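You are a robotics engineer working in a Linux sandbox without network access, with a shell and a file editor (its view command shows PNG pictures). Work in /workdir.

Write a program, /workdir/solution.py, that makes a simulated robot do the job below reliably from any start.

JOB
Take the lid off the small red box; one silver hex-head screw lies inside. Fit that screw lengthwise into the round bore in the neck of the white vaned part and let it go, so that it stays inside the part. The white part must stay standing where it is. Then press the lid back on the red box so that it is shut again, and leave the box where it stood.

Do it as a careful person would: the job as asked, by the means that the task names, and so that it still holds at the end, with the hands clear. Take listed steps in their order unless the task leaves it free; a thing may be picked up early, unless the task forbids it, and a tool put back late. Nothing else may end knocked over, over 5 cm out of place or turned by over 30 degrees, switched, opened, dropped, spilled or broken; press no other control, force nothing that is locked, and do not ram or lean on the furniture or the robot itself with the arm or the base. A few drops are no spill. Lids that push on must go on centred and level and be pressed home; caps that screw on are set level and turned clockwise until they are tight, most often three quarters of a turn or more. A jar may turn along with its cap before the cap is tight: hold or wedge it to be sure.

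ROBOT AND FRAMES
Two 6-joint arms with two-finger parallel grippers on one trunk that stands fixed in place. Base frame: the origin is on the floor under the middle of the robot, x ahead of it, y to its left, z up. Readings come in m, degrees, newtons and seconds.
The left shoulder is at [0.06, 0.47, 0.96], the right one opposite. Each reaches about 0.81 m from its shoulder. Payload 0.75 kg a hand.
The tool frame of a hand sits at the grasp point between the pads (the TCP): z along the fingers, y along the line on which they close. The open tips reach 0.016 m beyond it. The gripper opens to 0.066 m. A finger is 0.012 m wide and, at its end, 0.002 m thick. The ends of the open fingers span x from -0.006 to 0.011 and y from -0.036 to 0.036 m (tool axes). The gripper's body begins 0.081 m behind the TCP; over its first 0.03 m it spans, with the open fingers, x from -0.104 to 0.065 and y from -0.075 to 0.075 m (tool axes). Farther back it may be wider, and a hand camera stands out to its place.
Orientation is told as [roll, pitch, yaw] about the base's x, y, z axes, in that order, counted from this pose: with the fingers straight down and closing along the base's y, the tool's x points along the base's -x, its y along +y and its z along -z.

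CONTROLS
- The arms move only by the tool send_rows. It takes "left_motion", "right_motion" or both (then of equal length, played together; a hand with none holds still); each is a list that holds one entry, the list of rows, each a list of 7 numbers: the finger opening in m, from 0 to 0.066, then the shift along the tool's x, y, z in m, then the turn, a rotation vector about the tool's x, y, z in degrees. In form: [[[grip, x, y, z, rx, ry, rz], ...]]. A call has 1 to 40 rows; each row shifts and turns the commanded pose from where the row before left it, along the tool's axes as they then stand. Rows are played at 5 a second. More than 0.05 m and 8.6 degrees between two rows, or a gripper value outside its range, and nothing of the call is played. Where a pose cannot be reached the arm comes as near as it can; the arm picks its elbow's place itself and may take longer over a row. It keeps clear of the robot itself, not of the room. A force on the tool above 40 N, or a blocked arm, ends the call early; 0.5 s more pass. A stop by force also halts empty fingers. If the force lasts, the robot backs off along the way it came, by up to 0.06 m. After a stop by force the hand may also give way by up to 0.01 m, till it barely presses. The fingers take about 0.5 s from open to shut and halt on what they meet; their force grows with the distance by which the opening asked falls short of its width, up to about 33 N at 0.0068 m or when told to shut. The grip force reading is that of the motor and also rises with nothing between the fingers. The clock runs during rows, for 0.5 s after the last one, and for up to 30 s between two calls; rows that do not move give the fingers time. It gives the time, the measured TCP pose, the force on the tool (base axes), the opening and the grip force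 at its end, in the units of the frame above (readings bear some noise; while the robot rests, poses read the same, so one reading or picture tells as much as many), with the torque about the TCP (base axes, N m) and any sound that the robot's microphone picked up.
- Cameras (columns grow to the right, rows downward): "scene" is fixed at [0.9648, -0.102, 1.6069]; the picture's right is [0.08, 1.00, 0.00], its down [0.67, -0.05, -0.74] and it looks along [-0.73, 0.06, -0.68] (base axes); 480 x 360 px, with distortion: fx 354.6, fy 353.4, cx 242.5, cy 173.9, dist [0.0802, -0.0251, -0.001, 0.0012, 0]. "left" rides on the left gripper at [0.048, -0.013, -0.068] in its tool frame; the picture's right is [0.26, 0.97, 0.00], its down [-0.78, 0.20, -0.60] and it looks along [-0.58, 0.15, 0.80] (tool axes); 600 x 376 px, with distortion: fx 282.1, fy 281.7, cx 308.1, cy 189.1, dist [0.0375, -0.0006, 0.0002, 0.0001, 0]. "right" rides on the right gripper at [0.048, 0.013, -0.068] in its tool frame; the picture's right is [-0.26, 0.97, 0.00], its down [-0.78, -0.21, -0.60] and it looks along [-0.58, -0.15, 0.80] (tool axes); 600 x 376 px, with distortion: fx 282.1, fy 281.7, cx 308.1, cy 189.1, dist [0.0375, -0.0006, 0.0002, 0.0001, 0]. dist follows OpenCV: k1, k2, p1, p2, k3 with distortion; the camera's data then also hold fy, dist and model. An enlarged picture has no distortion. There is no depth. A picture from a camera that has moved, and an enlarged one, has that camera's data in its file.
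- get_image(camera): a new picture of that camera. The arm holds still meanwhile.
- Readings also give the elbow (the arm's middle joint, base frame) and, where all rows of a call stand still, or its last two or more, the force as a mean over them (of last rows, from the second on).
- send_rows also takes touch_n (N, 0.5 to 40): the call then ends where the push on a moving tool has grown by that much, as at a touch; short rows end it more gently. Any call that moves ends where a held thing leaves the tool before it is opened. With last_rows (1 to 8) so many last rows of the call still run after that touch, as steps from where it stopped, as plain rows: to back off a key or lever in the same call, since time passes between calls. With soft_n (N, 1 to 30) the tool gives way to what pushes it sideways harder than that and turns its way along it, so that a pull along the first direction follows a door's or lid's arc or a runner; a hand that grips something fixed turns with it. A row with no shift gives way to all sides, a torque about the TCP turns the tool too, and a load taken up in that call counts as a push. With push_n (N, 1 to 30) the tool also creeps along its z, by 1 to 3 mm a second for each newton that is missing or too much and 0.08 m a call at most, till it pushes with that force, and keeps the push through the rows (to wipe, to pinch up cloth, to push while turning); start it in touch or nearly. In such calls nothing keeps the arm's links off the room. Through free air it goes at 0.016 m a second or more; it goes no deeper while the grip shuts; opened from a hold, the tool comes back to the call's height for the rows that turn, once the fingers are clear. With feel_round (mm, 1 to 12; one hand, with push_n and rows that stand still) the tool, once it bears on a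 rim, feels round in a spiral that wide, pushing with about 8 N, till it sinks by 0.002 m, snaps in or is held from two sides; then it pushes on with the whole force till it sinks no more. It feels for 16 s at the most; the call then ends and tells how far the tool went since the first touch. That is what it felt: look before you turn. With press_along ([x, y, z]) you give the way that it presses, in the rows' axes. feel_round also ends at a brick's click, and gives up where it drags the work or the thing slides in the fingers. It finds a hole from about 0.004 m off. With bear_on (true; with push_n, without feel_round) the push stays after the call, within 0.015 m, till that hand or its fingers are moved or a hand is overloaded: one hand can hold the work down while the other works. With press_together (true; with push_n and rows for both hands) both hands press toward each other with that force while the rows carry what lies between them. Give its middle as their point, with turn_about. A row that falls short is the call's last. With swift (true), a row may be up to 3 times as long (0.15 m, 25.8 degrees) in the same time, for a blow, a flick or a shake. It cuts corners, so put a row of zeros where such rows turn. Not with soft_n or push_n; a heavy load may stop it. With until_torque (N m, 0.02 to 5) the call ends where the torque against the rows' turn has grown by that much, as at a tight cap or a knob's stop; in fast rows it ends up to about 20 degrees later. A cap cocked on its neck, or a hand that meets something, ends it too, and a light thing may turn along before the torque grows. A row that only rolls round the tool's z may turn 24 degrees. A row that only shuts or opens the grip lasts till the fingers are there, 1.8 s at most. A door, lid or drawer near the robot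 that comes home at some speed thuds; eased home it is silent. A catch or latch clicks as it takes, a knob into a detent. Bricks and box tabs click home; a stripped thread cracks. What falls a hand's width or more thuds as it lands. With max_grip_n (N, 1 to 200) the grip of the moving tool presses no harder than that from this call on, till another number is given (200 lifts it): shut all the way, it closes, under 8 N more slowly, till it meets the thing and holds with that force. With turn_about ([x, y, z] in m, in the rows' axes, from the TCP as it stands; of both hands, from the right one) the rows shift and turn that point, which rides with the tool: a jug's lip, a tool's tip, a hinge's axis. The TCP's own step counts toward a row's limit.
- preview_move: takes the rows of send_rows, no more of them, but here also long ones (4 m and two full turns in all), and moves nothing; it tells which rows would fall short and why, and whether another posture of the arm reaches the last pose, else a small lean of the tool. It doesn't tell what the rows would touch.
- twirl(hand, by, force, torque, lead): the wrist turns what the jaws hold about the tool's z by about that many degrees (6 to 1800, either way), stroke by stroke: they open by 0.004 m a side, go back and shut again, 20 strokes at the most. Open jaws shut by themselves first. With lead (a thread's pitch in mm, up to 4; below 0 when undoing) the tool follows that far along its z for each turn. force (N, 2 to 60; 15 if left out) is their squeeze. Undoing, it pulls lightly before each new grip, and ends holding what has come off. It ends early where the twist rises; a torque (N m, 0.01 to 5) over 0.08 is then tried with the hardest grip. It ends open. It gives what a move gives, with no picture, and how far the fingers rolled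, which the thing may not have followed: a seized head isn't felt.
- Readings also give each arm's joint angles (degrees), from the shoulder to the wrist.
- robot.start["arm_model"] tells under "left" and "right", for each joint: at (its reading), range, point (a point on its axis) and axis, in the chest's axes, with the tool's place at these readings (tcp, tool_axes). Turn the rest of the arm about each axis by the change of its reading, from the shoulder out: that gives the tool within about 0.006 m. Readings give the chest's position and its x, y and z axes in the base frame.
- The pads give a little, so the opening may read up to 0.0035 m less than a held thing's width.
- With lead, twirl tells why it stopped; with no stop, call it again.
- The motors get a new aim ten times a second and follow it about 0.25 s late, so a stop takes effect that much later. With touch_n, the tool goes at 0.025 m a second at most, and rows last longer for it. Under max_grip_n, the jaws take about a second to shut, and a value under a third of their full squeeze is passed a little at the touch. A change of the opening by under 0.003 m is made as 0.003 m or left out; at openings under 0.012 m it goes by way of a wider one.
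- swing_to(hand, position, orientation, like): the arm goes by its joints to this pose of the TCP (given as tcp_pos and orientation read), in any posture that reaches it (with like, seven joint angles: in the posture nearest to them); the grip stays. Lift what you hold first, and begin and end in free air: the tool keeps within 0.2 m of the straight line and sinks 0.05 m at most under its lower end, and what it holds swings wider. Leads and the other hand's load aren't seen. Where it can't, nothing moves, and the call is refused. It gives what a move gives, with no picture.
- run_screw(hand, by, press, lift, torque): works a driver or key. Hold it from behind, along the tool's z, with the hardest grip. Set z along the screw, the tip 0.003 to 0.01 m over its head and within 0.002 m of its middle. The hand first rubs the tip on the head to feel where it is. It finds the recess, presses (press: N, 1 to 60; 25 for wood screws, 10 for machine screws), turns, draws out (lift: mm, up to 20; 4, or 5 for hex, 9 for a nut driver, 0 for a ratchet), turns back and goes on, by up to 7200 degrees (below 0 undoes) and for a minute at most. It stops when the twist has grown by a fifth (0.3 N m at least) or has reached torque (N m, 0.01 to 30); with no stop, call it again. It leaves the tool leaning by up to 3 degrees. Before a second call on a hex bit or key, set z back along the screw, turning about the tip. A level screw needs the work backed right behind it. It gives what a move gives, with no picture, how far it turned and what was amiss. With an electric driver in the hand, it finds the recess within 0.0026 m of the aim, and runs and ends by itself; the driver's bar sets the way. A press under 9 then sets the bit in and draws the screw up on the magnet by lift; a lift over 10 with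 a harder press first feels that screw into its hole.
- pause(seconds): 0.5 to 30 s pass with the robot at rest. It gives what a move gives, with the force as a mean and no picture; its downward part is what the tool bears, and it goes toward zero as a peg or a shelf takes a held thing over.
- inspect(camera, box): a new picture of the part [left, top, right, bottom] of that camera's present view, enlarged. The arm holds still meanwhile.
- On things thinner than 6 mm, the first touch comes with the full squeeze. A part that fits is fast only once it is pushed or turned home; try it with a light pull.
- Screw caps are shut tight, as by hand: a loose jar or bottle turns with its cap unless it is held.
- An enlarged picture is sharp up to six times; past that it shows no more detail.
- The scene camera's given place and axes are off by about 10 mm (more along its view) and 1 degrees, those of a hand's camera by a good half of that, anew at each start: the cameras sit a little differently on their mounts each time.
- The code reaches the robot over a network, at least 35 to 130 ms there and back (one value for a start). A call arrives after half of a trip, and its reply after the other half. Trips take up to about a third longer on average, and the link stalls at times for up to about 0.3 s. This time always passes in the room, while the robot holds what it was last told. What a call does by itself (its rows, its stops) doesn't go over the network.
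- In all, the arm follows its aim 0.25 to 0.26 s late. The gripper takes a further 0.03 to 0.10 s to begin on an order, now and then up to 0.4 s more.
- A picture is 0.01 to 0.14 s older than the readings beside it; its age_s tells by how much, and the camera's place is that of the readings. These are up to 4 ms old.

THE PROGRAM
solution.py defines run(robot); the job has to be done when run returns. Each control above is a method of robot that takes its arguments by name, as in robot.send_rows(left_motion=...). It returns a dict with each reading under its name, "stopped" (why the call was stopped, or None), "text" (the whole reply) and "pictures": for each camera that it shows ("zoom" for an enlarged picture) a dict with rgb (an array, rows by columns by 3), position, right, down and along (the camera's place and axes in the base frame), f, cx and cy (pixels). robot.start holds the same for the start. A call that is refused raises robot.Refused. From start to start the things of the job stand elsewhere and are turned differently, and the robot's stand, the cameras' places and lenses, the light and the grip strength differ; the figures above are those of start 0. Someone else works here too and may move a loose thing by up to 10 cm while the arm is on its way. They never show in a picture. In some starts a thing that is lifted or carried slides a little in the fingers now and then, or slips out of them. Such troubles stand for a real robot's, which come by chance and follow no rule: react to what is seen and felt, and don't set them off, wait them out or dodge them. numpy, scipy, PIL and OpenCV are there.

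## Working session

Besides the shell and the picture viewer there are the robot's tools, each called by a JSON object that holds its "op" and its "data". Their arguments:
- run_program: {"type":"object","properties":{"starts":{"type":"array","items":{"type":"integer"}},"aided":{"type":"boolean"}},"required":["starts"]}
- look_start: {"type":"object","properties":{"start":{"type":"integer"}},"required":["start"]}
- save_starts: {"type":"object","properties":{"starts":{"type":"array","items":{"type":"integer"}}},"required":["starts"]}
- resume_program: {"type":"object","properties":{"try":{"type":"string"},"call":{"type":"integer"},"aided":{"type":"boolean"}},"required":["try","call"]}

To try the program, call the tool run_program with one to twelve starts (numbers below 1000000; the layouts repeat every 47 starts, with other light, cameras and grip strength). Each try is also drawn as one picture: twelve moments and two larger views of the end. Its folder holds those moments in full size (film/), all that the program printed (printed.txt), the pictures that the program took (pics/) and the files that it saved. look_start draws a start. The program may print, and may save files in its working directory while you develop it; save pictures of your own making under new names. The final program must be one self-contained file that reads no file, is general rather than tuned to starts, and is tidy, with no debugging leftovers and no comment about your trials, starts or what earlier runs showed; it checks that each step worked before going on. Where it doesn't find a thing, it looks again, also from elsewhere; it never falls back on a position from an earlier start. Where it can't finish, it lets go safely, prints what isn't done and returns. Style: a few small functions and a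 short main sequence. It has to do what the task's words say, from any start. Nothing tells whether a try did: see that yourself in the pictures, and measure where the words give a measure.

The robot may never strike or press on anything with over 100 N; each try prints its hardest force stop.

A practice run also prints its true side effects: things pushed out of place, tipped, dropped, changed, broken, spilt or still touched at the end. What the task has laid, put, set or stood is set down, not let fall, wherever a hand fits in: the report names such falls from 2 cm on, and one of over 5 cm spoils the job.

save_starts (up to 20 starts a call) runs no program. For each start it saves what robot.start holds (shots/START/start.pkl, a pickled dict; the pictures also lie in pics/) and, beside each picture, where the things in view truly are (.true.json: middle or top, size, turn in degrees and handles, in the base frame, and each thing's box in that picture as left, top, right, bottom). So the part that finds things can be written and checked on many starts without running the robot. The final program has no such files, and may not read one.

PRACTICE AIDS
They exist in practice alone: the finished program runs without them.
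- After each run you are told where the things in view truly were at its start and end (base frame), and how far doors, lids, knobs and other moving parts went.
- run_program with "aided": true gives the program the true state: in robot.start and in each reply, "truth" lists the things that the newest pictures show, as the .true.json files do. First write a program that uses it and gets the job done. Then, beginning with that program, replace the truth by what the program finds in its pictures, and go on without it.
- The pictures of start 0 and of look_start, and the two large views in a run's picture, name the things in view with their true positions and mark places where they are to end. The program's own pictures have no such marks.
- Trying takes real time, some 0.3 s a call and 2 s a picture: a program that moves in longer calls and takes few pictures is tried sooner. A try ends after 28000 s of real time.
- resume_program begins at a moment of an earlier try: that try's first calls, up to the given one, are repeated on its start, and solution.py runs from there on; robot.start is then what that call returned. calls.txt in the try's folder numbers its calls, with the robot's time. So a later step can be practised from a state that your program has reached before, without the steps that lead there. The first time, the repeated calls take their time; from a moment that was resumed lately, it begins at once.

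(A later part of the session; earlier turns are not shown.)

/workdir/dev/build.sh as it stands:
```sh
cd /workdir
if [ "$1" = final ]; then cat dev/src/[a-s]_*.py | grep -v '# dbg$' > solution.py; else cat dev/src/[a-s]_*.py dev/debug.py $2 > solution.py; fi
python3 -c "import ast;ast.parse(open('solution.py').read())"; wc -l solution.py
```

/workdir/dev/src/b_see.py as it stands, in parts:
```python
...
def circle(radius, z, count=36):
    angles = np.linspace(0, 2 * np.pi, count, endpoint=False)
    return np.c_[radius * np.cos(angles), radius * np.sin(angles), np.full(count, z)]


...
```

```bash
cd /workdir && cat dev/src/f_job.py
```

```text
# ---------------------------------------------------------------- taking and laying down

def pinch(hand, thing, grip, widths):
    hand.relax()
    hand.jaws(0)
    note("  gripped", thing, hand.width, state())  # dbg
    if not widths[0] < hand.width < widths[1]:
        raise Trouble(f"the fingers missed the {thing}")
    hand.thing, hand.hold = thing, inv(grip)


def let_go(hand, width=OPEN):
    hand.relax()
    hand.thing = None
    hand.jaws(width)
    hand.move(backed(hand.pose, 0.06))


def lid_pose(cell, name):
    return cell.lid if name == "lid" else lid_on(cell.box)


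def take_handle(cell, hand, name, grip):
    """Pinch the lid's handle by its ends, on the box or on the bench."""
    goal = lambda: lid_pose(cell, name) @ grip
    check_part(cell, hand, goal())
    locate(cell, hand, name, goal()[:3, :3])
    hand.move(backed(goal(), 0.03), trim=1)
    hand.move(goal(), 0.008, trim=2)
    pinch(hand, "lid", grip, 2 * HANDLE[1] + np.array([-0.005, 0.005]))
    cell.home, cell.lid = cell.box if cell.home is None else cell.home, None


def lay_down(cell, hand):
    """Lay what a hand holds on a bare place of the bench."""
    grip = inv(hand.hold)
    ways = lambda: ((spot, way_to(cell, hand, hand.posture(backed(spot @ grip, 0.07)))) for spot in islice(resting_places(cell, hand), 16))
    spot, way = planned(cell, lambda: first(pair for pair in ways() if pair[1]), f"there is no bare place for the {hand.thing}")
    follow(cell, hand, way)
    hand.move(backed(spot @ grip, 0.02))
    hand.move(shifted(spot @ grip, -0.003 * Z), 0.006)
    note("  laid", hand.thing, (spot - cell.box)[:2, 3] * 1e3, state())  # dbg
    cell.lid = spot if hand.thing == "lid" else cell.lid
    let_go(hand, OPEN if hand.thing == "lid" else NARROW)


def move_lid(cell, name):
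    """Take the loose lid off the box or off the bench, and lay it in a handy place."""
    hand, grip = planned(cell, lambda: carrier(cell, lid_pose(cell, name)), "no hand reaches the lid")
    take_handle(cell, hand, name, grip)
    hand.move(shifted(hand.pose, 0.025 * Z), 0.005)
    park(cell, hand)
    lay_down(cell, hand)


def carry_box(cell, place):
    """Carry the shut box by its handle, just above the bench, to a new place."""
    hand, grip = planned(cell, lambda: carrier(cell, lid_on(cell.box), lid_on(place)), "no hand can carry the box")
    note("carry", hand.name, (place - cell.box)[:2, 3] * 1e3, round(yaw_of(inv(cell.box) @ place)))  # dbg
    take_handle(cell, hand, "box", grip)
    hand.move(shifted(hand.pose, 0.005 * Z), 0.005)
    hand.move(shifted(lid_on(place) @ grip, 0.005 * Z), 0.012)
    hand.move(lid_on(place) @ grip, 0.005, trim=1)
    if not cell.shut:
        raise Trouble("the lid came off while the box was carried")
    cell.box = place
    let_go(hand)


# ---------------------------------------------------------------- opening the box

STROKES = ((5, 0, 4), (8, 0, 4), (9, 0, 4), (9, 0, 3), (9, 14, 0), (9, -28, 0), (9, 14, 0), (9, 0, -12), (9, 0, 12))    # N, mm aside, mm up


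def pry(cell, holder, push, inward):
    """Press a fingertip on the box's wall and work it up under the lid's rim, then draw it back."""
    back = shifted(push, -0.012 * inward)
    holder.move(back, trim=1)
    holder.move(push, 0.005, trim=1)
    note("  pry from", state())  # dbg
    along = (holder.aim[:3, :3].T @ inward).tolist()
    for force, aside, up in STROKES:
        shift = (aside * np.cross(Z, inward) + up * Z) / 1000
        holder.play([holder.ik(shifted(holder.aim, share * shift), holder.q) for share in (0.5, 1)], push_n=force, press_along=along)
        shoved = (holder.pose - push)[:3, 3] @ inward
        note("  pry", force, aside, up, (holder.pose - push)[:3, 3] @ np.array([inward, np.cross(Z, inward), Z]).T * 1e3, state()[:64])  # dbg
        if not cell.shut or cell.holding("lid") is None or shoved > 0.03:
            break
    holder.aim = holder.fk(holder.q + holder.pushing(force * inward, apply(holder.pose, TIP)))
    note("  drawing back", state()[:64])  # dbg
    holder.move(shifted(holder.pose, 0.008 * Z * (not cell.shut) - 0.003 * inward))
    holder.move(shifted(back, 0.012 * Z), 0.01)
    note("  drawn back", state()[:64])  # dbg
    holder.settle(holder.q)
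    return shoved


def pop_lid(cell):
    """One hand holds the lid up by its handle while the other pries at the box's end wall."""
    complaint = "the two hands cannot both reach the box"
    place = planned(cell, lambda: cell.box if opening_plan(cell, cell.box) else working_place(cell), complaint)
    if place is not cell.box:
        carry_box(cell, place)
    lifter, grip, push, inward = planned(cell, lambda: opening_plan(cell, cell.box), complaint)
    holder = cell.other(lifter)
    note("plan", lifter.name, np.degrees(holder.posture(cell.box @ push)), round(lean_of(push)), round(lean_of(grip)))  # dbg
    take_handle(cell, lifter, "box", grip)
    check_part(cell, holder, cell.box @ push)
    locate(cell, holder, "box", (cell.box @ push)[:3, :3], 0.22)
    box, held_at, inward = cell.box, lifter.pose, cell.box[:3, :3] @ inward
    holder.jaws(NARROW)
    lifter.move(shifted(lifter.pose, 0.003 * Z))
    for lower in (0.003, 0, 0.007):
        moved = (lifter.pose - held_at)[:3, 3]
        cell.box = shifted(box, moved * [1, 1, 0])
        shoved = pry(cell, holder, shifted(box @ push, moved - lower * Z), inward)
        if lifter.thing is None:
            raise Trouble("the handle slipped from the fingers")
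        if not cell.shut:
            cell.box = shifted(cell.box, max(shoved - 0.005, 0) * inward)
            lifter.move(backed(lifter.pose, 0.025), 0.005)
            note("  lifted", state())  # dbg
            return
    raise Trouble("the lid did not come off")


def find_lid(cell):
    """Look for the lid after it has slipped from the fingers; one that lies loose on the box is lifted off."""
    spot = lambda view: recognise(view, LOOSE_LID, None, in_the_way(cell, view.hand, "lid"))
    found = search(cell, cell.nearest_first(cell.box)[0], cell.box[:3, 3], spot)
    if found:
        cell.lid = found[0]
        note("  found lid", off_truth("lid", cell.lid))  # dbg
        return
    move_lid(cell, "box")


# ---------------------------------------------------------------- the screw

def take_screw(cell):
    """Find the screw and pick it up by its shank."""
    looker, target = cell.nearest_first(cell.box)[0], apply(cell.box, 0.02 * Z)
    park(cell, cell.other(looker))
    screw = search(cell, looker, target, lambda view: spot_screw(cell, view), TABLE + 0.08, overhead(target))
    if screw is None:
        raise Trouble("the screw is not to be seen")
    box = cell.box if screw[2, 3] > TABLE + FLOOR / 2 else None
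    note("screw", box is not None, (inv(cell.box) @ screw)[:2, 3] * 1e3, round(yaw_of(inv(cell.box) @ screw), 1), state())  # dbg
    hand, grip = planned(cell, lambda: screw_plan(cell, screw, box) or screw_plan(cell, screw, box, False), "no hand reaches the screw")
    check_part(cell, hand, screw @ grip)
    if box is None:
        travel(cell, hand, view_pose(hand, (screw @ grip)[:3, :3], screw[:3, 3], 0.17))
        seen, screw = screw, spot_screw(cell, hand.look())
        if screw is None or distance(screw, seen) > 0.03 or abs(yaw_of(inv(seen) @ screw)) > 25:
            raise Trouble("the screw is not where it was")
    else:
        locate(cell, hand, "box", (screw @ grip)[:3, :3])
        screw = cell.box @ inv(box) @ screw
    goal = screw @ grip
    hand.jaws(PINCH)
    hand.move(backed(goal, 0.05), trim=2)
    hand.move(goal, 0.006, trim=2)
    note("  at screw", hand.name, grip[1, 3], round(grip[1, 2], 2), (hand.pose - goal)[:3, 3] * 1e3, state())  # dbg
    pinch(hand, "screw", grip, (0.005, 0.013))
    hand.move(shifted(hand.pose, 0.06 * Z), 0.01)
    return hand


def drop_screw(cell, hand):
    """Lower the screw that a hand holds into the bore, and let it go."""
    try:
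        pose = planned(cell, lambda: insertion(cell, hand, inv(hand.hold)), "this hand does not reach the bore")
    except Trouble:
        park(cell, hand)
        lay_down(cell, hand)
        raise
    check_part(cell, hand, mouth_view(hand, pose, cell.mouth), 1)
    mouth = see_mouth(cell, hand, pose)[1]
    if mouth is None:
        raise Trouble("the bore is not to be seen")
    goal = shifted(pose, mouth)
    above_rim = lambda pose, gap: shifted(pose, max(mouth[2] + gap - apply(pose, hand.load)[:, 2].min(), 0) * Z)
    hand.move(above_rim(hand.pose, 0.02))
    hand.move(above_rim(goal, 0.012), trim=2)
    note("  over bore", state())  # dbg
    hand.move(goal, 0.006, trim=1)
    miss = (hand.pose - goal)[:3, 3]
    note("  in bore", hand.width, miss * 1e3, state())  # dbg
    if hand.thing is None or norm(miss[:2]) > 0.008 or miss[2] > 0.005:
        raise Trouble("the screw did not enter the bore")
    hand.relax()
    for width in (NARROW, 0) * 6:
        if hand.thing:
            hand.jaws(width)
            note("  released", hand.width, state())  # dbg
    if hand.thing:
        raise Trouble("the screw does not leave the fingers")
    hand.move(shifted(hand.pose, 0.03 * Z))
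    hand.jaws(OPEN)
    view, mouth = see_mouth(cell, hand, pose)
    if mouth is not None and not mouth_is_clear(view, mouth):
        raise Trouble("the screw has not gone down the bore")
    cell.fitted = True


# ---------------------------------------------------------------- shutting the box

def fetch_lid(cell):
    """See just where the box is, then take the lid from the bench with the same hand."""
    if cell.lid is None:
        find_lid(cell)
    try:
        hand, grip, cell.lid = planned(cell, lambda: shutting_plan(cell), "no hand reaches both the lid and the box")
    except Trouble:
        move_lid(cell, "lid")
        raise
    note("shutting", hand.name, round(lean_of(grip)))  # dbg
    check_part(cell, hand, lid_on(cell.box) @ grip)
    locate(cell, hand, "box", (cell.box @ grip)[:3, :3])
    error_at_box = hand.error
    take_handle(cell, hand, "lid", grip)
    hand.move(backed(hand.pose, 0.018), 0.008)
    hand.error = error_at_box
    return hand


def see_held_lid(cell, hand):
    """See how the lid sits in the fingers, from where it hides the box behind it."""
    goal = lid_on(cell.box) @ inv(hand.hold)
    ray = apply(goal, hand.camera[:3, 3]) - lid_on(cell.box)[:3, 3]
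    travel(cell, hand, shifted(goal, 0.045 * ray / norm(ray)))
    hand.hold = fit_held_lid(hand.look(), hand.hold)


def press_on(cell, hand, goal):
    """Set the lid on the rim and press, ever harder, till it snaps."""
    hand.move(shifted(goal, 0.007 * Z), 0.008, trim=1)
    hand.move(shifted(goal, -0.003 * Z), 0.004)
    rest = hand.q
    note("  landed", (hand.pose - goal)[:3, 3] * 1e3, state()[:66])  # dbg
    for force in (6, 10, 14):
        if not cell.shut:
            hand.play([rest + hand.pushing(-force * Z, goal[:3, 3])] * 2)
    note("  pressed", force, (hand.pose - goal)[:3, 3] * 1e3, state()[:66])  # dbg


def snap_on(cell, hand):
    """Press the lid on; where it does not snap, the other hand's camera tells how far off the middle it lies."""
    see_held_lid(cell, hand)
    looker, target = cell.other(hand), apply(cell.box, 0.03 * Z)
    spot = lambda view: fit_lid_on_rim(view, cell.box, in_the_way(cell, view.hand, "box"))
    for _ in range(6):
        press_on(cell, hand, lid_on(cell.box) @ inv(hand.hold))
        if cell.shut:
            return let_go(hand)
        hand.relax()
        offset = search(cell, looker, target, spot, TABLE + 0.08, oblique(target, cell.dice))
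        if offset is None:
            break
        cell.box = levelled(hand.pose @ hand.hold @ inv(offset))
        hand.move(shifted(hand.pose, 0.006 * Z), 0.006)
    raise Trouble("the lid did not snap on")


# ---------------------------------------------------------------- the job

def take_lid_off(cell):
    if cell.shut:
        pop_lid(cell)
    if cell.holding("lid"):
        lay_down(cell, cell.holding("lid"))
    if cell.lid is None:
        find_lid(cell)


def fit_screw(cell):
    if not cell.fitted:
        drop_screw(cell, cell.holding("screw") or take_screw(cell))


def put_lid_on(cell):
    if cell.holding("screw"):
        lay_down(cell, cell.holding("screw"))
    if not cell.shut:
        snap_on(cell, cell.holding("lid") or fetch_lid(cell))


def put_box_back(cell):
    put_lid_on(cell)
    for _ in range(3 * (cell.home is not None)):
        hand, grip = planned(cell, lambda: carrier(cell, lid_on(cell.box)), "no hand reaches the box")
        locate(cell, hand, "box", (cell.box @ grip)[:3, :3])
        goal = aligned(cell.home, cell.box)
        if distance(cell.box, goal) < 0.01 and abs(yaw_of(inv(cell.box) @ goal)) < 6:
            return
        places = lambda: places_round(goal, 0.012, (0, 12, -12))
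        carry_box(cell, planned(cell, lambda: first(filter(partial(can_carry, cell), places())), "no hand can carry the box"))


def clear_hands(cell):
    """Free the hands and draw them clear; the shut box is set down, a loose lid is laid aside, the screw is kept."""
    for hand in sorted(cell.hands, key=lambda hand: bool(hand.thing)):
        hand.settle(hand.q)
        if hand.thing == "lid" and cell.shut:
            hand.move(shifted(hand.pose, (TABLE + BOX[2] - (hand.pose @ hand.hold)[2, 3]) * Z), 0.004)
            let_go(hand)
        elif hand.thing and hand.pose[2, 3] < PART_TOP + 0.05:
            hand.move(shifted(hand.pose, 0.03 * Z), 0.008)
        elif hand.pose[2, 3] < TABLE + 0.08:
            let_go(hand, min(hand.width + 0.006, OPEN))
        if hand.thing == "lid":
            lay_down(cell, hand)
        park(cell, hand)


def persist(cell, step, attempts=7):
    """Try a step till it works; gives whether it did."""
    for _ in range(attempts):
        try:
            step(cell)
            note("done", step.__name__, state())  # dbg
            return True
        except Trouble as trouble:
            print(f"{step.__name__}: {trouble}")
            note("    ", state())  # dbg
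        if step is not clear_hands:
            persist(cell, clear_hands, 3)
    print("Not done:", step.__name__)
    return False


def run(robot):
    robot = watch(robot)  # dbg
    cell = Cell(robot)
    if persist(cell, survey):
        if persist(cell, take_lid_off):
            persist(cell, fit_screw)
        if persist(cell, put_lid_on):
            persist(cell, put_box_back)
    persist(cell, clear_hands, 3)
```

```bash
cd /workdir && cat dev/debug.py dev/show.sh; cp -r dev/src dev/src_bak6; bash dev/build.sh final; grep -n "note\|dbg" solution.py | head
```

```text
import time, pickle
np.set_printoptions(precision=1, suppress=True, linewidth=220)
class Watch:
    def __init__(s, robot):
        s.robot, s.start, s.Refused, s.truth, s.t, s.n, s.pics = robot, robot.start, robot.Refused, {}, 0, 0, []
        s.take(robot.start)
    def take(s, r):
        s.t = r.get("time_s", s.t)
        for k in s.truth: s.truth[k]["old"] = "~"
        for t in r.get("truth", []) or []: s.truth[t["name"]] = dict(t, old="")
        for l in r["text"].splitlines():
            if not l.startswith(("left_", "right_", "chest", "time_s", "truth", "arm_model")) and s.n and "picture" not in l and "joints allow" not in l and "so far" not in l and l != "taken": print("   TEXT", s.n, l[:260])
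    def __getattr__(s, k):
        def f(**a):
            r = getattr(s.robot, k)(**a); s.n += 1; s.take(r); return r
        return f
def watch(robot):
    global W
    W = Watch(robot); return W
def note(*a): print("%3d" % W.n, *a)
def state():
    out = []
    for k, n in (("parts box", "B"), ("parts box lid", "L"), ("boxed bolt", "S"), ("calibration master", "W")):
        t = W.truth.get(k)
        if t: out.append("%s%s(%.1f %.1f %.1f y%d t%d)" % (n, t["old"], *(np.array(t["centre"]) * 1e3), t["yaw"], t["tilt"]))
    return " ".join(out)
def off_truth(name, pose):
    t = W.truth.get({"box": "parts box", "lid": "parts box lid"}[name])
    return t and ("off", (pose[:2, 3] - t["centre"][:2]) * 1e3)
def snapshot(cell, hand=None):
    if W.truth: W.get_image(camera=hand.name if hand else "scene")
_look = Hand.look
def _logged(self):
    p = self.call("get_image", camera=self.name)["pictures"][self.name]
    W.pics.append(dict(n=W.n, hand=self.name, pic=p, q=self.q, width=self.width, error=self.error, usual=self.usual_error, camera=self.camera, truth={k: dict(v) for k, v in W.truth.items()}))
    return View(p, self)
Hand.look = _logged
_run = run
def run(robot):
    t = time.process_time()
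    try: _run(robot)
    finally:
        print("cpu", round(time.process_time() - t), "sim", W.t, "calls", W.n)
        pickle.dump((dict(robot.start), W.pics), open("looks.pkl", "wb"))
def true_offset(box):
    b, l = W.truth.get("parts box"), W.truth.get("parts box lid")
    return b and l and ("true", (box[:3, :3].T @ (np.array(l["centre"]) - b["centre"]))[:2] * 1e3, l["yaw"] - b["yaw"], l["tilt"])
# usage: show.sh RUN START [pattern to drop]
grep -v "streak\|  head \| mouth\|route${3:+\|$3}" /workdir/runs/$1_start$2/printed.txt | sed 's/\.0\b//g; s/  */ /g' | cut -c1-${W:-170}
1524 solution.py
705:        """Use one of the robot's controls; keep the readings, and note when the lid is heard to pop or snap."""
```

{"op": "run_program", "data": {"starts": [95,96,97,100,101,102]}}

```text
start 95: the program ran to its end; ended at 448 s after 214 calls; force stops 0; side effects: none; picture: runs/115_start95/film.png
truly, at the start (base frame, m): parts box middle [0.38, -0.11, 0.802], turned -90.0 degrees; calibration master middle [0.433, 0.131, 0.86], turned 160.0 degrees; parts box lid middle [0.38, -0.11, 0.835], turned -90.0 degrees; data plug middle [0.55, 0.276, 1.226], turned -120.0 degrees; swirler casting middle [0.56, -0.135, 0.86], turned 170.0 degrees; wing nut middle [0.32, 0.24, 0.79], turned -90.0 degrees; swirler casting middle [0.57, 0.005, 0.86], turned -170.0 degrees
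truly, at the end (base frame, m): parts box middle [0.377, -0.115, 0.802], turned -90.0 degrees; calibration master middle [0.511, 0.112, 0.86], turned 160.0 degrees; data plug middle [0.55, 0.276, 1.226], turned -120.0 degrees; wing nut middle [0.32, 0.24, 0.79], turned -90.0 degrees; parts box lid middle [0.377, -0.115, 0.835], turned -90.0 degrees
take_lid_off: something has moved beside the white part

start 96: the program ran to its end; ended at 593 s after 334 calls; force stops 0; side effects: none; picture: runs/115_start96/film.png
truly, at the start (base frame, m): parts box middle [0.43, 0.11, 0.802], turned -90.0 degrees; calibration master middle [0.466, 0.252, 0.86], turned -6.0 degrees; data plug middle [0.6, 0.276, 1.226], turned -120.0 degrees; green data cable middle [0.604, 0.341, 1.241]; grey trigger cable middle [0.604, 0.332, 1.27]; trigger plug middle [0.609, 0.281, 1.268], turned -120.0 degrees; camera box data socket middle [0.629, 0.259, 1.226], slid to -0.0 (shut 0.0, open 0.0); parts box lid middle [0.43, 0.11, 0.835], turned -90.0 degrees; wing nut middle [0.37, 0.46, 0.79], turned -90.0 degrees
truly, at the end (base frame, m): parts box middle [0.433, 0.108, 0.802], turned -90.0 degrees; boxed bolt middle [0.467, 0.258, 0.834], turned 62.0 degrees; calibration master middle [0.466, 0.259, 0.86], turned -6.0 degrees; green data cable middle [0.604, 0.341, 1.241]; data plug middle [0.6, 0.276, 1.226], turned -120.0 degrees; grey trigger cable middle [0.604, 0.332, 1.27]; trigger plug middle [0.609, 0.281, 1.268], turned -120.0 degrees; camera box data socket middle [0.629, 0.259, 1.226], slid to -0.0 (shut 0.0, open 0.0); parts box lid middle [0.433, 0.108, 0.835], turned -89.0 degrees
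truly, parts that move: camera box data socket slides from 0 (shut) to 0 (open) mm: -0 at the start, -0 to -0 on the way, -0 at the end
take_lid_off: something has moved beside the white part

start 97: the program ran to its end; ended at 419 s after 195 calls; force stops 0; side effects: none; picture: runs/115_start97/film.png
truly, at the start (base frame, m): parts box middle [0.48, -0.289, 0.802], turned -90.0 degrees; calibration master middle [0.512, 0.006, 0.86], turned -34.0 degrees; parts box lid middle [0.48, -0.289, 0.835], turned -90.0 degrees; green data cable middle [0.654, 0.291, 1.241]; grey trigger cable middle [0.654, 0.282, 1.27]; spray can button middle [0.655, 0.615, 0.927], slid to -0.0 (shut 0.0, open 0.004); data plug middle [0.65, 0.226, 1.226], turned -120.0 degrees; trigger plug middle [0.659, 0.231, 1.268], turned -120.0 degrees; camera box data socket middle [0.679, 0.209, 1.226], slid to -0.0 (shut 0.0, open 0.0); matting spray can middle [0.655, 0.615, 0.848], turned -90.0 degrees; black scanner lead middle [0.762, 0.447, 0.937]; camera box trigger socket middle [0.687, 0.215, 1.268], slid to 0.0 (shut 0.0, open 0.0); gauge block middle [0.42, 0.77, 0.794], turned -85.0 degrees; swirler casting middle [0.66, -0.185, 0.86], turned 170.0 degrees
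truly, at the end (base frame, m): parts box middle [0.481, -0.288, 0.802], turned -90.0 degrees; calibration master middle [0.512, 0.006, 0.86], turned -34.0 degrees; parts box lid middle [0.481, -0.288, 0.835], turned -90.0 degrees; green data cable middle [0.654, 0.291, 1.241]; data plug middle [0.65, 0.226, 1.226], turned -120.0 degrees; grey trigger cable middle [0.654, 0.282, 1.27]; trigger plug middle [0.659, 0.231, 1.268], turned -120.0 degrees; camera box data socket middle [0.679, 0.209, 1.226], slid to -0.0 (shut 0.0, open 0.0)
truly, parts that move: spray can button slides from 0 (shut) to 4 (open) mm: -0 at the start, -0 to -0 on the way, -0 at the end; camera box data socket slides from 0 (shut) to 0 (open) mm: -0 at the start, -0 to -0 on the way, -0 at the end; camera box trigger socket slides from 0 (shut) to 0 (open) mm: 0 at the start, 0 to 0 on the way, 0 at the end

start 100: the program ran to its end; ended at 573 s after 303 calls; force stops 0; side effects: none; picture: runs/115_start100/film.png
truly, at the start (base frame, m): parts box middle [0.43, -0.024, 0.802], turned -90.0 degrees; calibration master middle [0.465, 0.121, 0.86], turned -125.0 degrees; parts box lid middle [0.43, -0.024, 0.835], turned -90.0 degrees; data plug middle [0.6, 0.176, 1.226], turned -120.0 degrees; trigger plug middle [0.609, 0.181, 1.268], turned -120.0 degrees; green data cable middle [0.604, 0.241, 1.241]; grey trigger cable middle [0.604, 0.232, 1.27]; wing nut middle [0.37, 0.326, 0.79], turned -90.0 degrees; swirler casting middle [0.62, -0.095, 0.86], turned -170.0 degrees
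truly, at the end (base frame, m): parts box middle [0.43, -0.03, 0.802], turned -88.0 degrees; calibration master middle [0.465, 0.121, 0.86], turned -125.0 degrees; wing nut middle [0.37, 0.326, 0.79], turned -90.0 degrees; green data cable middle [0.604, 0.241, 1.241]; grey trigger cable middle [0.604, 0.232, 1.27]; data plug middle [0.6, 0.176, 1.226], turned -120.0 degrees; trigger plug middle [0.609, 0.181, 1.268], turned -120.0 degrees
truly, parts that move: spray can button slides from 0 (shut) to 4 (open) mm: -0 at the start, -0 to -0 on the way, -0 at the end; camera box data socket slides from 0 (shut) to 0 (open) mm: -0 at the start, -0 to -0 on the way, -0 at the end; camera box trigger socket slides from 0 (shut) to 0 (open) mm: 0 at the start, 0 to 0 on the way, 0 at the end

start 101: the program ran to its end; ended at 419 s after 243 calls; force stops 0; side effects: none; picture: runs/115_start101/film.png
truly, at the start (base frame, m): parts box middle [0.43, -0.253, 0.802], turned -90.0 degrees; calibration master middle [0.48, -0.02, 0.86], turned -146.0 degrees; green data cable middle [0.604, 0.291, 1.241]; black link cable middle [0.657, 0.389, 1.161]; parts box lid middle [0.43, -0.253, 0.835], turned -90.0 degrees; data plug middle [0.6, 0.226, 1.226], turned -120.0 degrees; spray can button middle [0.605, 0.615, 0.927], slid to -0.0 (shut 0.0, open 0.004); camera box data socket middle [0.629, 0.209, 1.226], slid to -0.0 (shut 0.0, open 0.0)
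truly, at the end (base frame, m): parts box middle [0.433, -0.251, 0.802], turned -90.0 degrees; calibration master middle [0.48, -0.02, 0.86], turned -146.0 degrees; parts box lid middle [0.433, -0.251, 0.835], turned 90.0 degrees; green data cable middle [0.604, 0.291, 1.241]; data plug middle [0.6, 0.226, 1.226], turned -120.0 degrees; black link cable middle [0.657, 0.389, 1.161]; camera box data socket middle [0.629, 0.209, 1.226], slid to -0.0 (shut 0.0, open 0.0); wing nut middle [0.37, 0.097, 0.79], turned -90.0 degrees
truly, parts that move: spray can button slides from 0 (shut) to 4 (open) mm: -0 at the start, -0 to -0 on the way, -0 at the end; camera box data socket slides from 0 (shut) to 0 (open) mm: -0 at the start, -0 to -0 on the way, -0 at the end

start 102: the program ran to its end; ended at 343 s after 160 calls; force stops 0; side effects: none; picture: runs/115_start102/film.png
truly, at the start (base frame, m): parts box middle [0.42, -0.1, 0.802], turned -90.0 degrees; calibration master middle [0.499, 0.147, 0.86], turned 124.0 degrees; parts box lid middle [0.42, -0.1, 0.835], turned -90.0 degrees; wing nut middle [0.36, 0.25, 0.79], turned -90.0 degrees; data plug middle [0.65, 0.226, 1.226], turned -120.0 degrees; trigger plug middle [0.659, 0.231, 1.268], turned -120.0 degrees; camera box data socket middle [0.679, 0.209, 1.226], slid to -0.0 (shut 0.0, open 0.0); green data cable middle [0.654, 0.291, 1.241]; grey trigger cable middle [0.654, 0.282, 1.27]
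truly, at the end (base frame, m): parts box middle [0.426, -0.101, 0.802], turned -87.0 degrees; calibration master middle [0.499, 0.147, 0.86], turned 124.0 degrees; wing nut middle [0.36, 0.25, 0.79], turned -90.0 degrees; green data cable middle [0.654, 0.291, 1.241]; data plug middle [0.65, 0.226, 1.226], turned -120.0 degrees; grey trigger cable middle [0.654, 0.282, 1.27]; parts box lid middle [0.426, -0.101, 0.835], turned -87.0 degrees; trigger plug middle [0.659, 0.231, 1.268], turned -120.0 degrees; black link cable middle [0.707, 0.389, 1.161]; camera box data socket middle [0.679, 0.209, 1.226], slid to -0.0 (shut 0.0, open 0.0)
truly, parts that move: camera box data socket slides from 0 (shut) to 0 (open) mm: -0 at the start, -0 to -0 on the way, -0 at the end
```

View /workdir/runs/115_start96/film.png

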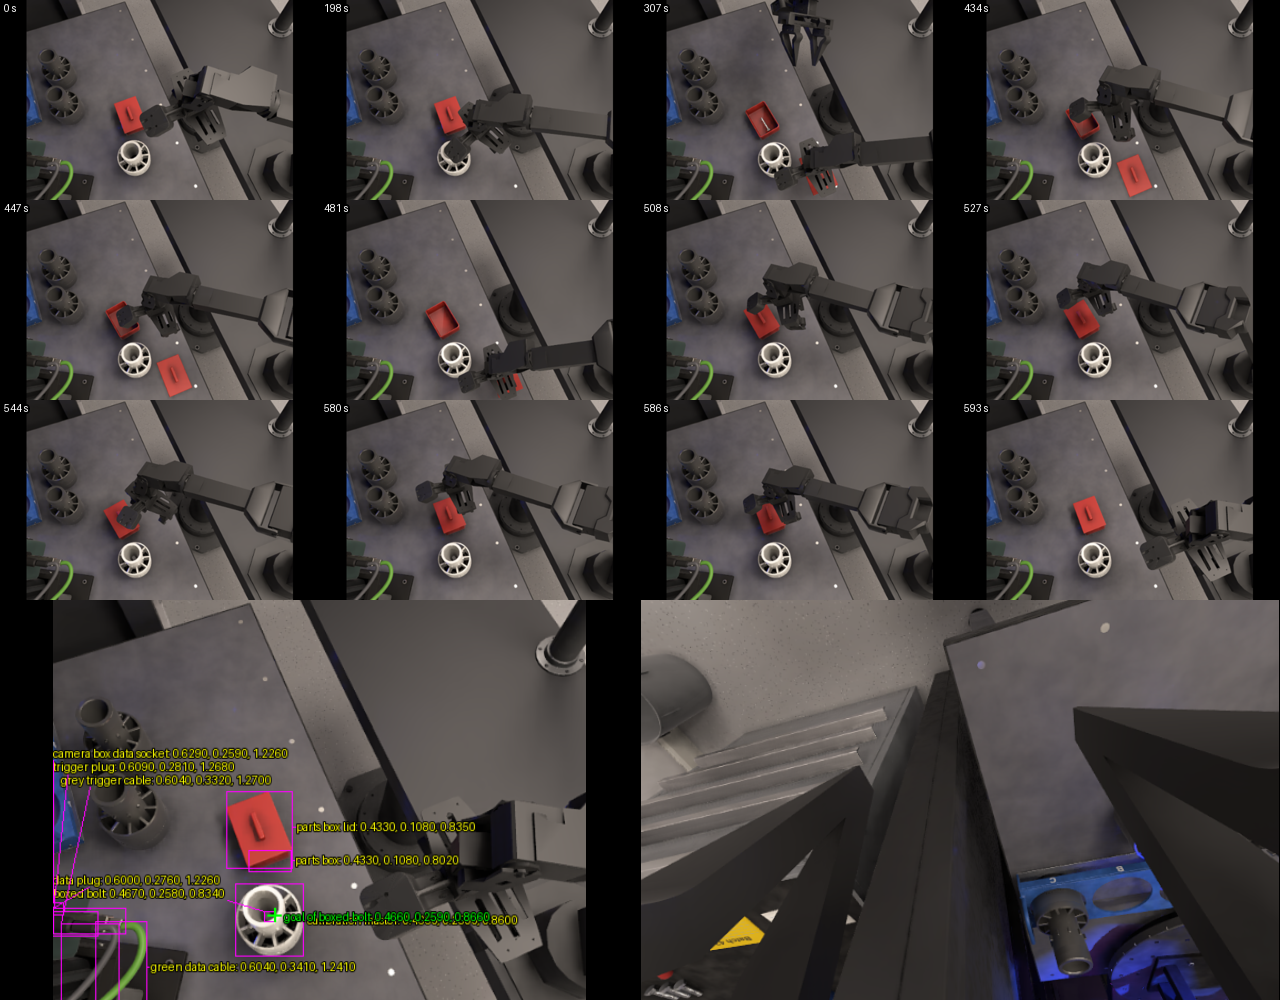

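```bash
cd /workdir && ls runs/115_start96 runs/115_start96/film; head -c 1500 runs/115_start96/calls.txt; cat runs/115_start96/printed.txt
```

```text
runs/115_start96:
calls.txt
film
film.png
pics
printed.txt
solution.py

runs/115_start96/film:
00_0s.png
01_198s.png
02_307s.png
03_434s.png
04_447s.png
05_481s.png
06_508s.png
07_527s.png
08_544s.png
09_580s.png
10_586s.png
11_593s.png
1 1.1 s swing_to
2 2.6 s swing_to
3 8.3 s send_rows
4 8.4 s get_image
5 11.9 s send_rows
6 12.1 s get_image
7 15.0 s send_rows
8 15.1 s get_image
9 16.6 s send_rows
10 22.6 s send_rows
11 22.7 s get_image
12 26.0 s send_rows
13 26.1 s get_image
14 29.0 s send_rows
15 29.2 s get_image
16 30.6 s send_rows
17 35.8 s send_rows
18 36.0 s get_image
19 44.0 s send_rows
20 44.1 s get_image
21 53.0 s send_rows
22 61.6 s send_rows
23 62.5 s send_rows
24 62.6 s get_image
25 71.6 s send_rows
26 78.8 s send_rows
27 78.9 s get_image
28 87.8 s send_rows
29 96.5 s send_rows
30 98.4 s send_rows
31 98.5 s get_image
32 107.4 s send_rows
33 110.0 s send_rows
34 116.0 s send_rows
35 116.2 s get_image
36 125.1 s send_rows
37 125.2 s get_image
38 134.2 s send_rows
39 135.4 s send_rows
40 135.6 s get_image
41 144.6 s send_rows
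42 151.2 s send_rows
43 151.3 s get_image
44 160.4 s send_rows
45 169.0 s send_rows
46 171.2 s send_rows
47 171.4 s get_image
48 180.3 s send_rows
49 181.9 s send_rows
50 190.5 s send_rows
51 190.7 s get_image
52 194.5 s send_rows
53 194.7 s get_image
54 196.2 s send_rows
55 196.4 s get_image
56 197.4 s send_rows
57 197.6 s get_image
58 198.6 s send_rows
59 198.8 s get_image
60 199.9 s send_rows
61 200.1 s get_image
62 201.2 s send_rows
63 201.3 s get_image
64 202.4 s send_rows
65 202.5 s get_image
66 203.6 s send_rows
67 203.7 s get_image
68 204.8 s send_rows
69 205.0 s get_image
70 206.1 s send_rows
71 207.1 s send_rows
72 208.6 s send_rows
73 209.4 s send_rows
74 210.3 s setake_lid_off: something has moved beside the white part
```

```bash
cd /workdir && ls runs/115_start96/pics | grep scene.png | tr '\n' ' '; sed -n 50,135p runs/115_start96/calls.txt | tr '\n' ';'; python3 - <<'E'
import cv2,glob,numpy as np
fs=sorted(glob.glob('/workdir/runs/115_start96/pics/*scene.png'))
ims=[]
for f in fs[:24]:
    im=cv2.imread(f)[90:270,240:420]
    im=cv2.resize(im,(240,240)); cv2.putText(im,f.split('/')[-1][:3],(3,15),0,0.5,(0,255,255),1); ims.append(im)
while len(ims)%6: ims.append(ims[0]*0)
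cv2.imwrite('/tmp/a.png',np.vstack([np.hstack(ims[i:i+6]) for i in range(0,len(ims),6)]))
E
```

```text
000_scene.png 074_scene.png 076_scene.png 078_scene.png 080_scene.png 082_scene.png 084_scene.png 086_scene.png 088_scene.png 140_scene.png 149_scene.png 151_scene.png 153_scene.png 155_scene.png 167_scene.png 169_scene.png 171_scene.png 179_scene.png 181_scene.png 183_scene.png 185_scene.png 187_scene.png 218_scene.png 220_scene.png 228_scene.png 230_scene.png 232_scene.png 234_scene.png 236_scene.png 240_scene.png 242_scene.png 244_scene.png 246_scene.png 248_scene.png 250_scene.png 252_scene.png 254_scene.png 258_scene.png 260_scene.png 262_scene.png 264_scene.png 266_scene.png 278_scene.png 291_scene.png 293_scene.png 295_scene.png 297_scene.png 299_scene.png 302_scene.png 304_scene.png 306_scene.png 310_scene.png 312_scene.png 314_scene.png 319_scene.png 321_scene.png 323_scene.png 325_scene.png 327_scene.png 329_scene.png 347_scene.png 349_scene.png 351_scene.png 353_scene.png 358_scene.png 360_scene.png 362_scene.png 364_scene.png 50 190.5 s send_rows;51 190.7 s get_image;52 194.5 s send_rows;53 194.7 s get_image;54 196.2 s send_rows;55 196.4 s get_image;56 197.4 s send_rows;57 197.6 s get_image;58 198.6 s send_rows;59 198.8 s get_image;60 199.9 s send_rows;61 200.1 s get_image;62 201.2 s send_rows;63 201.3 s get_image;64 202.4 s send_rows;65 202.5 s get_image;66 203.6 s send_rows;67 203.7 s get_image;68 204.8 s send_rows;69 205.0 s get_image;70 206.1 s send_rows;71 207.1 s send_rows;72 208.6 s send_rows;73 209.4 s send_rows;74 210.3 s send_rows;75 211.1 s send_rows;76 212.7 s send_rows;77 221.8 s send_rows;78 228.2 s send_rows;79 228.4 s get_image;80 229.7 s send_rows;81 230.6 s send_rows;82 232.1 s send_rows;83 233.0 s send_rows;84 234.2 s send_rows;85 235.1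 s send_rows;86 236.2 s send_rows;87 237.3 s send_rows;88 238.4 s send_rows;89 239.6 s send_rows;90 240.7 s send_rows;91 241.7 s send_rows;92 243.3 s send_rows;93 244.4 s send_rows;94 245.2 s send_rows;95 246.9 s send_rows;96 247.8 s swing_to;97 249.1 s send_rows;98 250.0 s send_rows;99 251.2 s send_rows;100 252.1 s send_rows;101 253.1 s send_rows;102 254.2 s send_rows;103 255.3 s send_rows;104 256.3 s send_rows;105 257.4 s send_rows;106 258.2 s send_rows;107 259.5 s send_rows;108 260.4 s swing_to;109 262.0 s send_rows;110 271.5 s send_rows;111 278.1 s send_rows;112 279.2 s send_rows;113 280.8 s send_rows;114 280.9 s get_image;115 281.8 s swing_to;116 282.7 s swing_to;117 284.1 s send_rows;118 293.0 s send_rows;119 294.8 s send_rows;120 294.9 s get_image;121 302.2 s send_rows;122 302.4 s get_image;123 303.7 s send_rows;124 303.8 s get_image;125 305.1 s send_rows;126 305.2 s get_image;127 306.5 s send_rows;128 306.7 s get_image;129 307.5 s send_rows;130 308.8 s send_rows;131 310.2 s send_rows;132 311.3 s send_rows;133 312.3 s send_rows;134 313.6 s send_rows;135 317.7 s send_rows;
```

View /tmp/a.png

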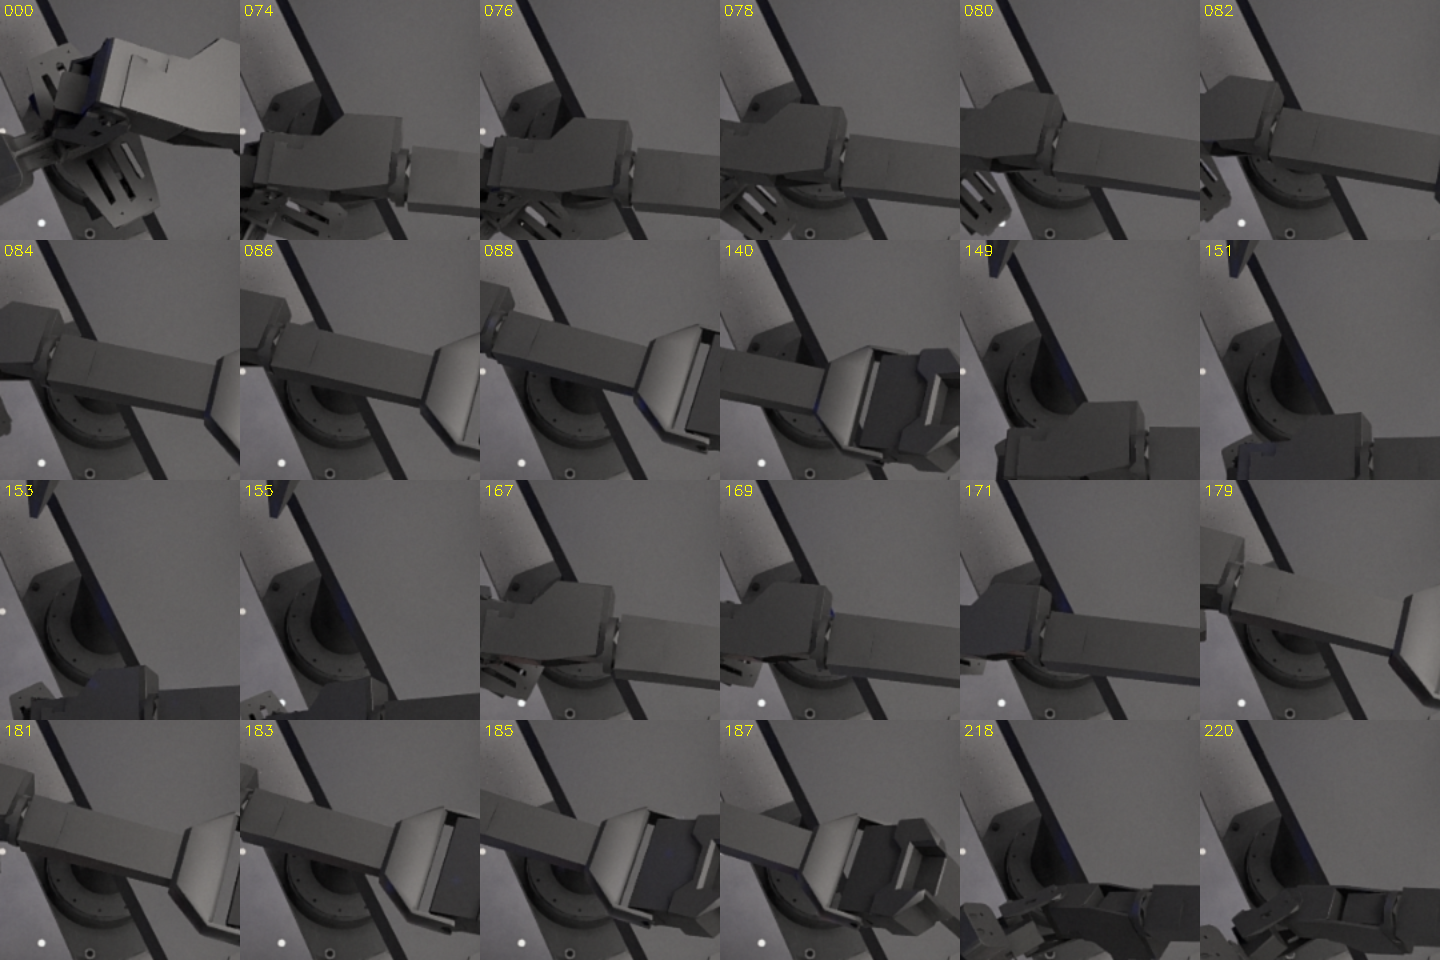

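```bash
cd /workdir && python3 - <<'E'
import cv2,glob,numpy as np
fs=sorted(glob.glob('/workdir/runs/115_start96/pics/*scene.png'))
ims=[]
for f in fs[:18]:
    im=cv2.imread(f)[150:340,110:300]
    im=cv2.resize(im,(228,228)); cv2.putText(im,f.split('/')[-1][:3],(3,15),0,0.5,(0,255,255),1); cv2.circle(im,(100,162),37,(0,255,0),1); ims.append(im)
while len(ims)%6: ims.append(ims[0]*0)
cv2.imwrite('/tmp/a.png',np.vstack([np.hstack(ims[i:i+6]) for i in range(0,len(ims),6)]))
E
```

```text
(no output)
```

View /tmp/a.png

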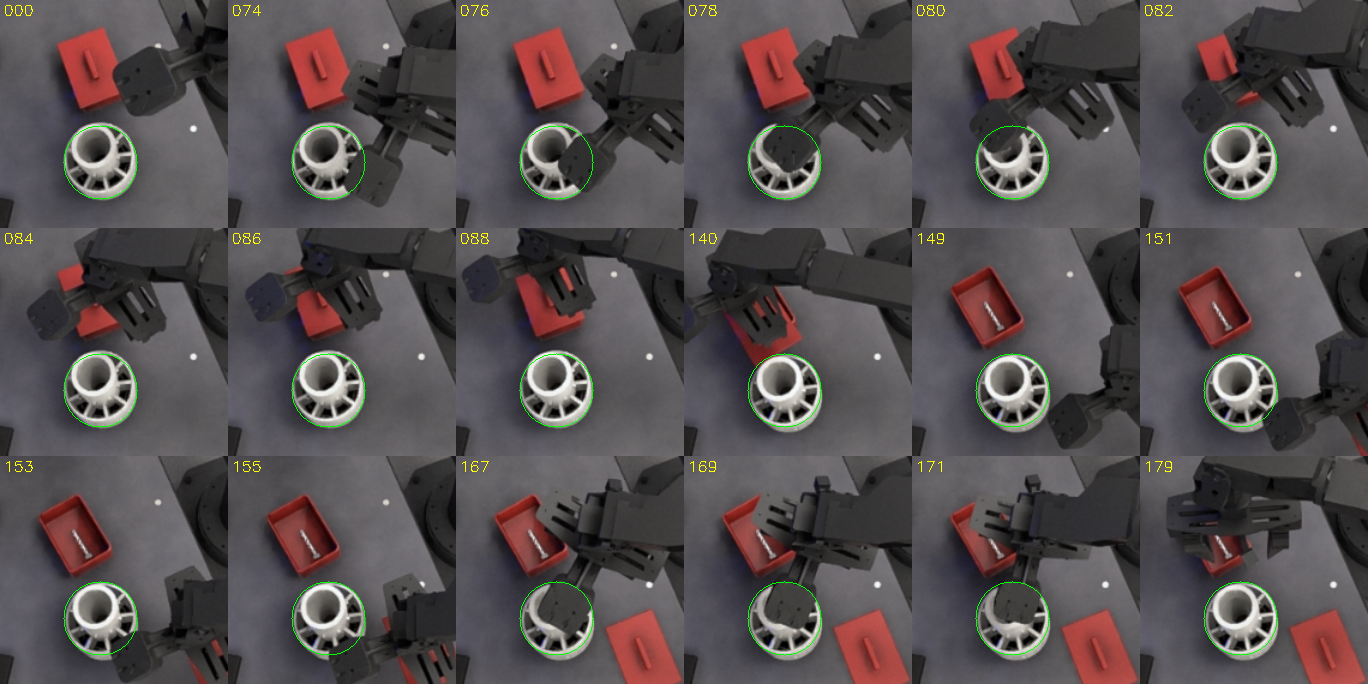

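```bash
cd /workdir && bash dev/build.sh
```

```text
1606 solution.py
```

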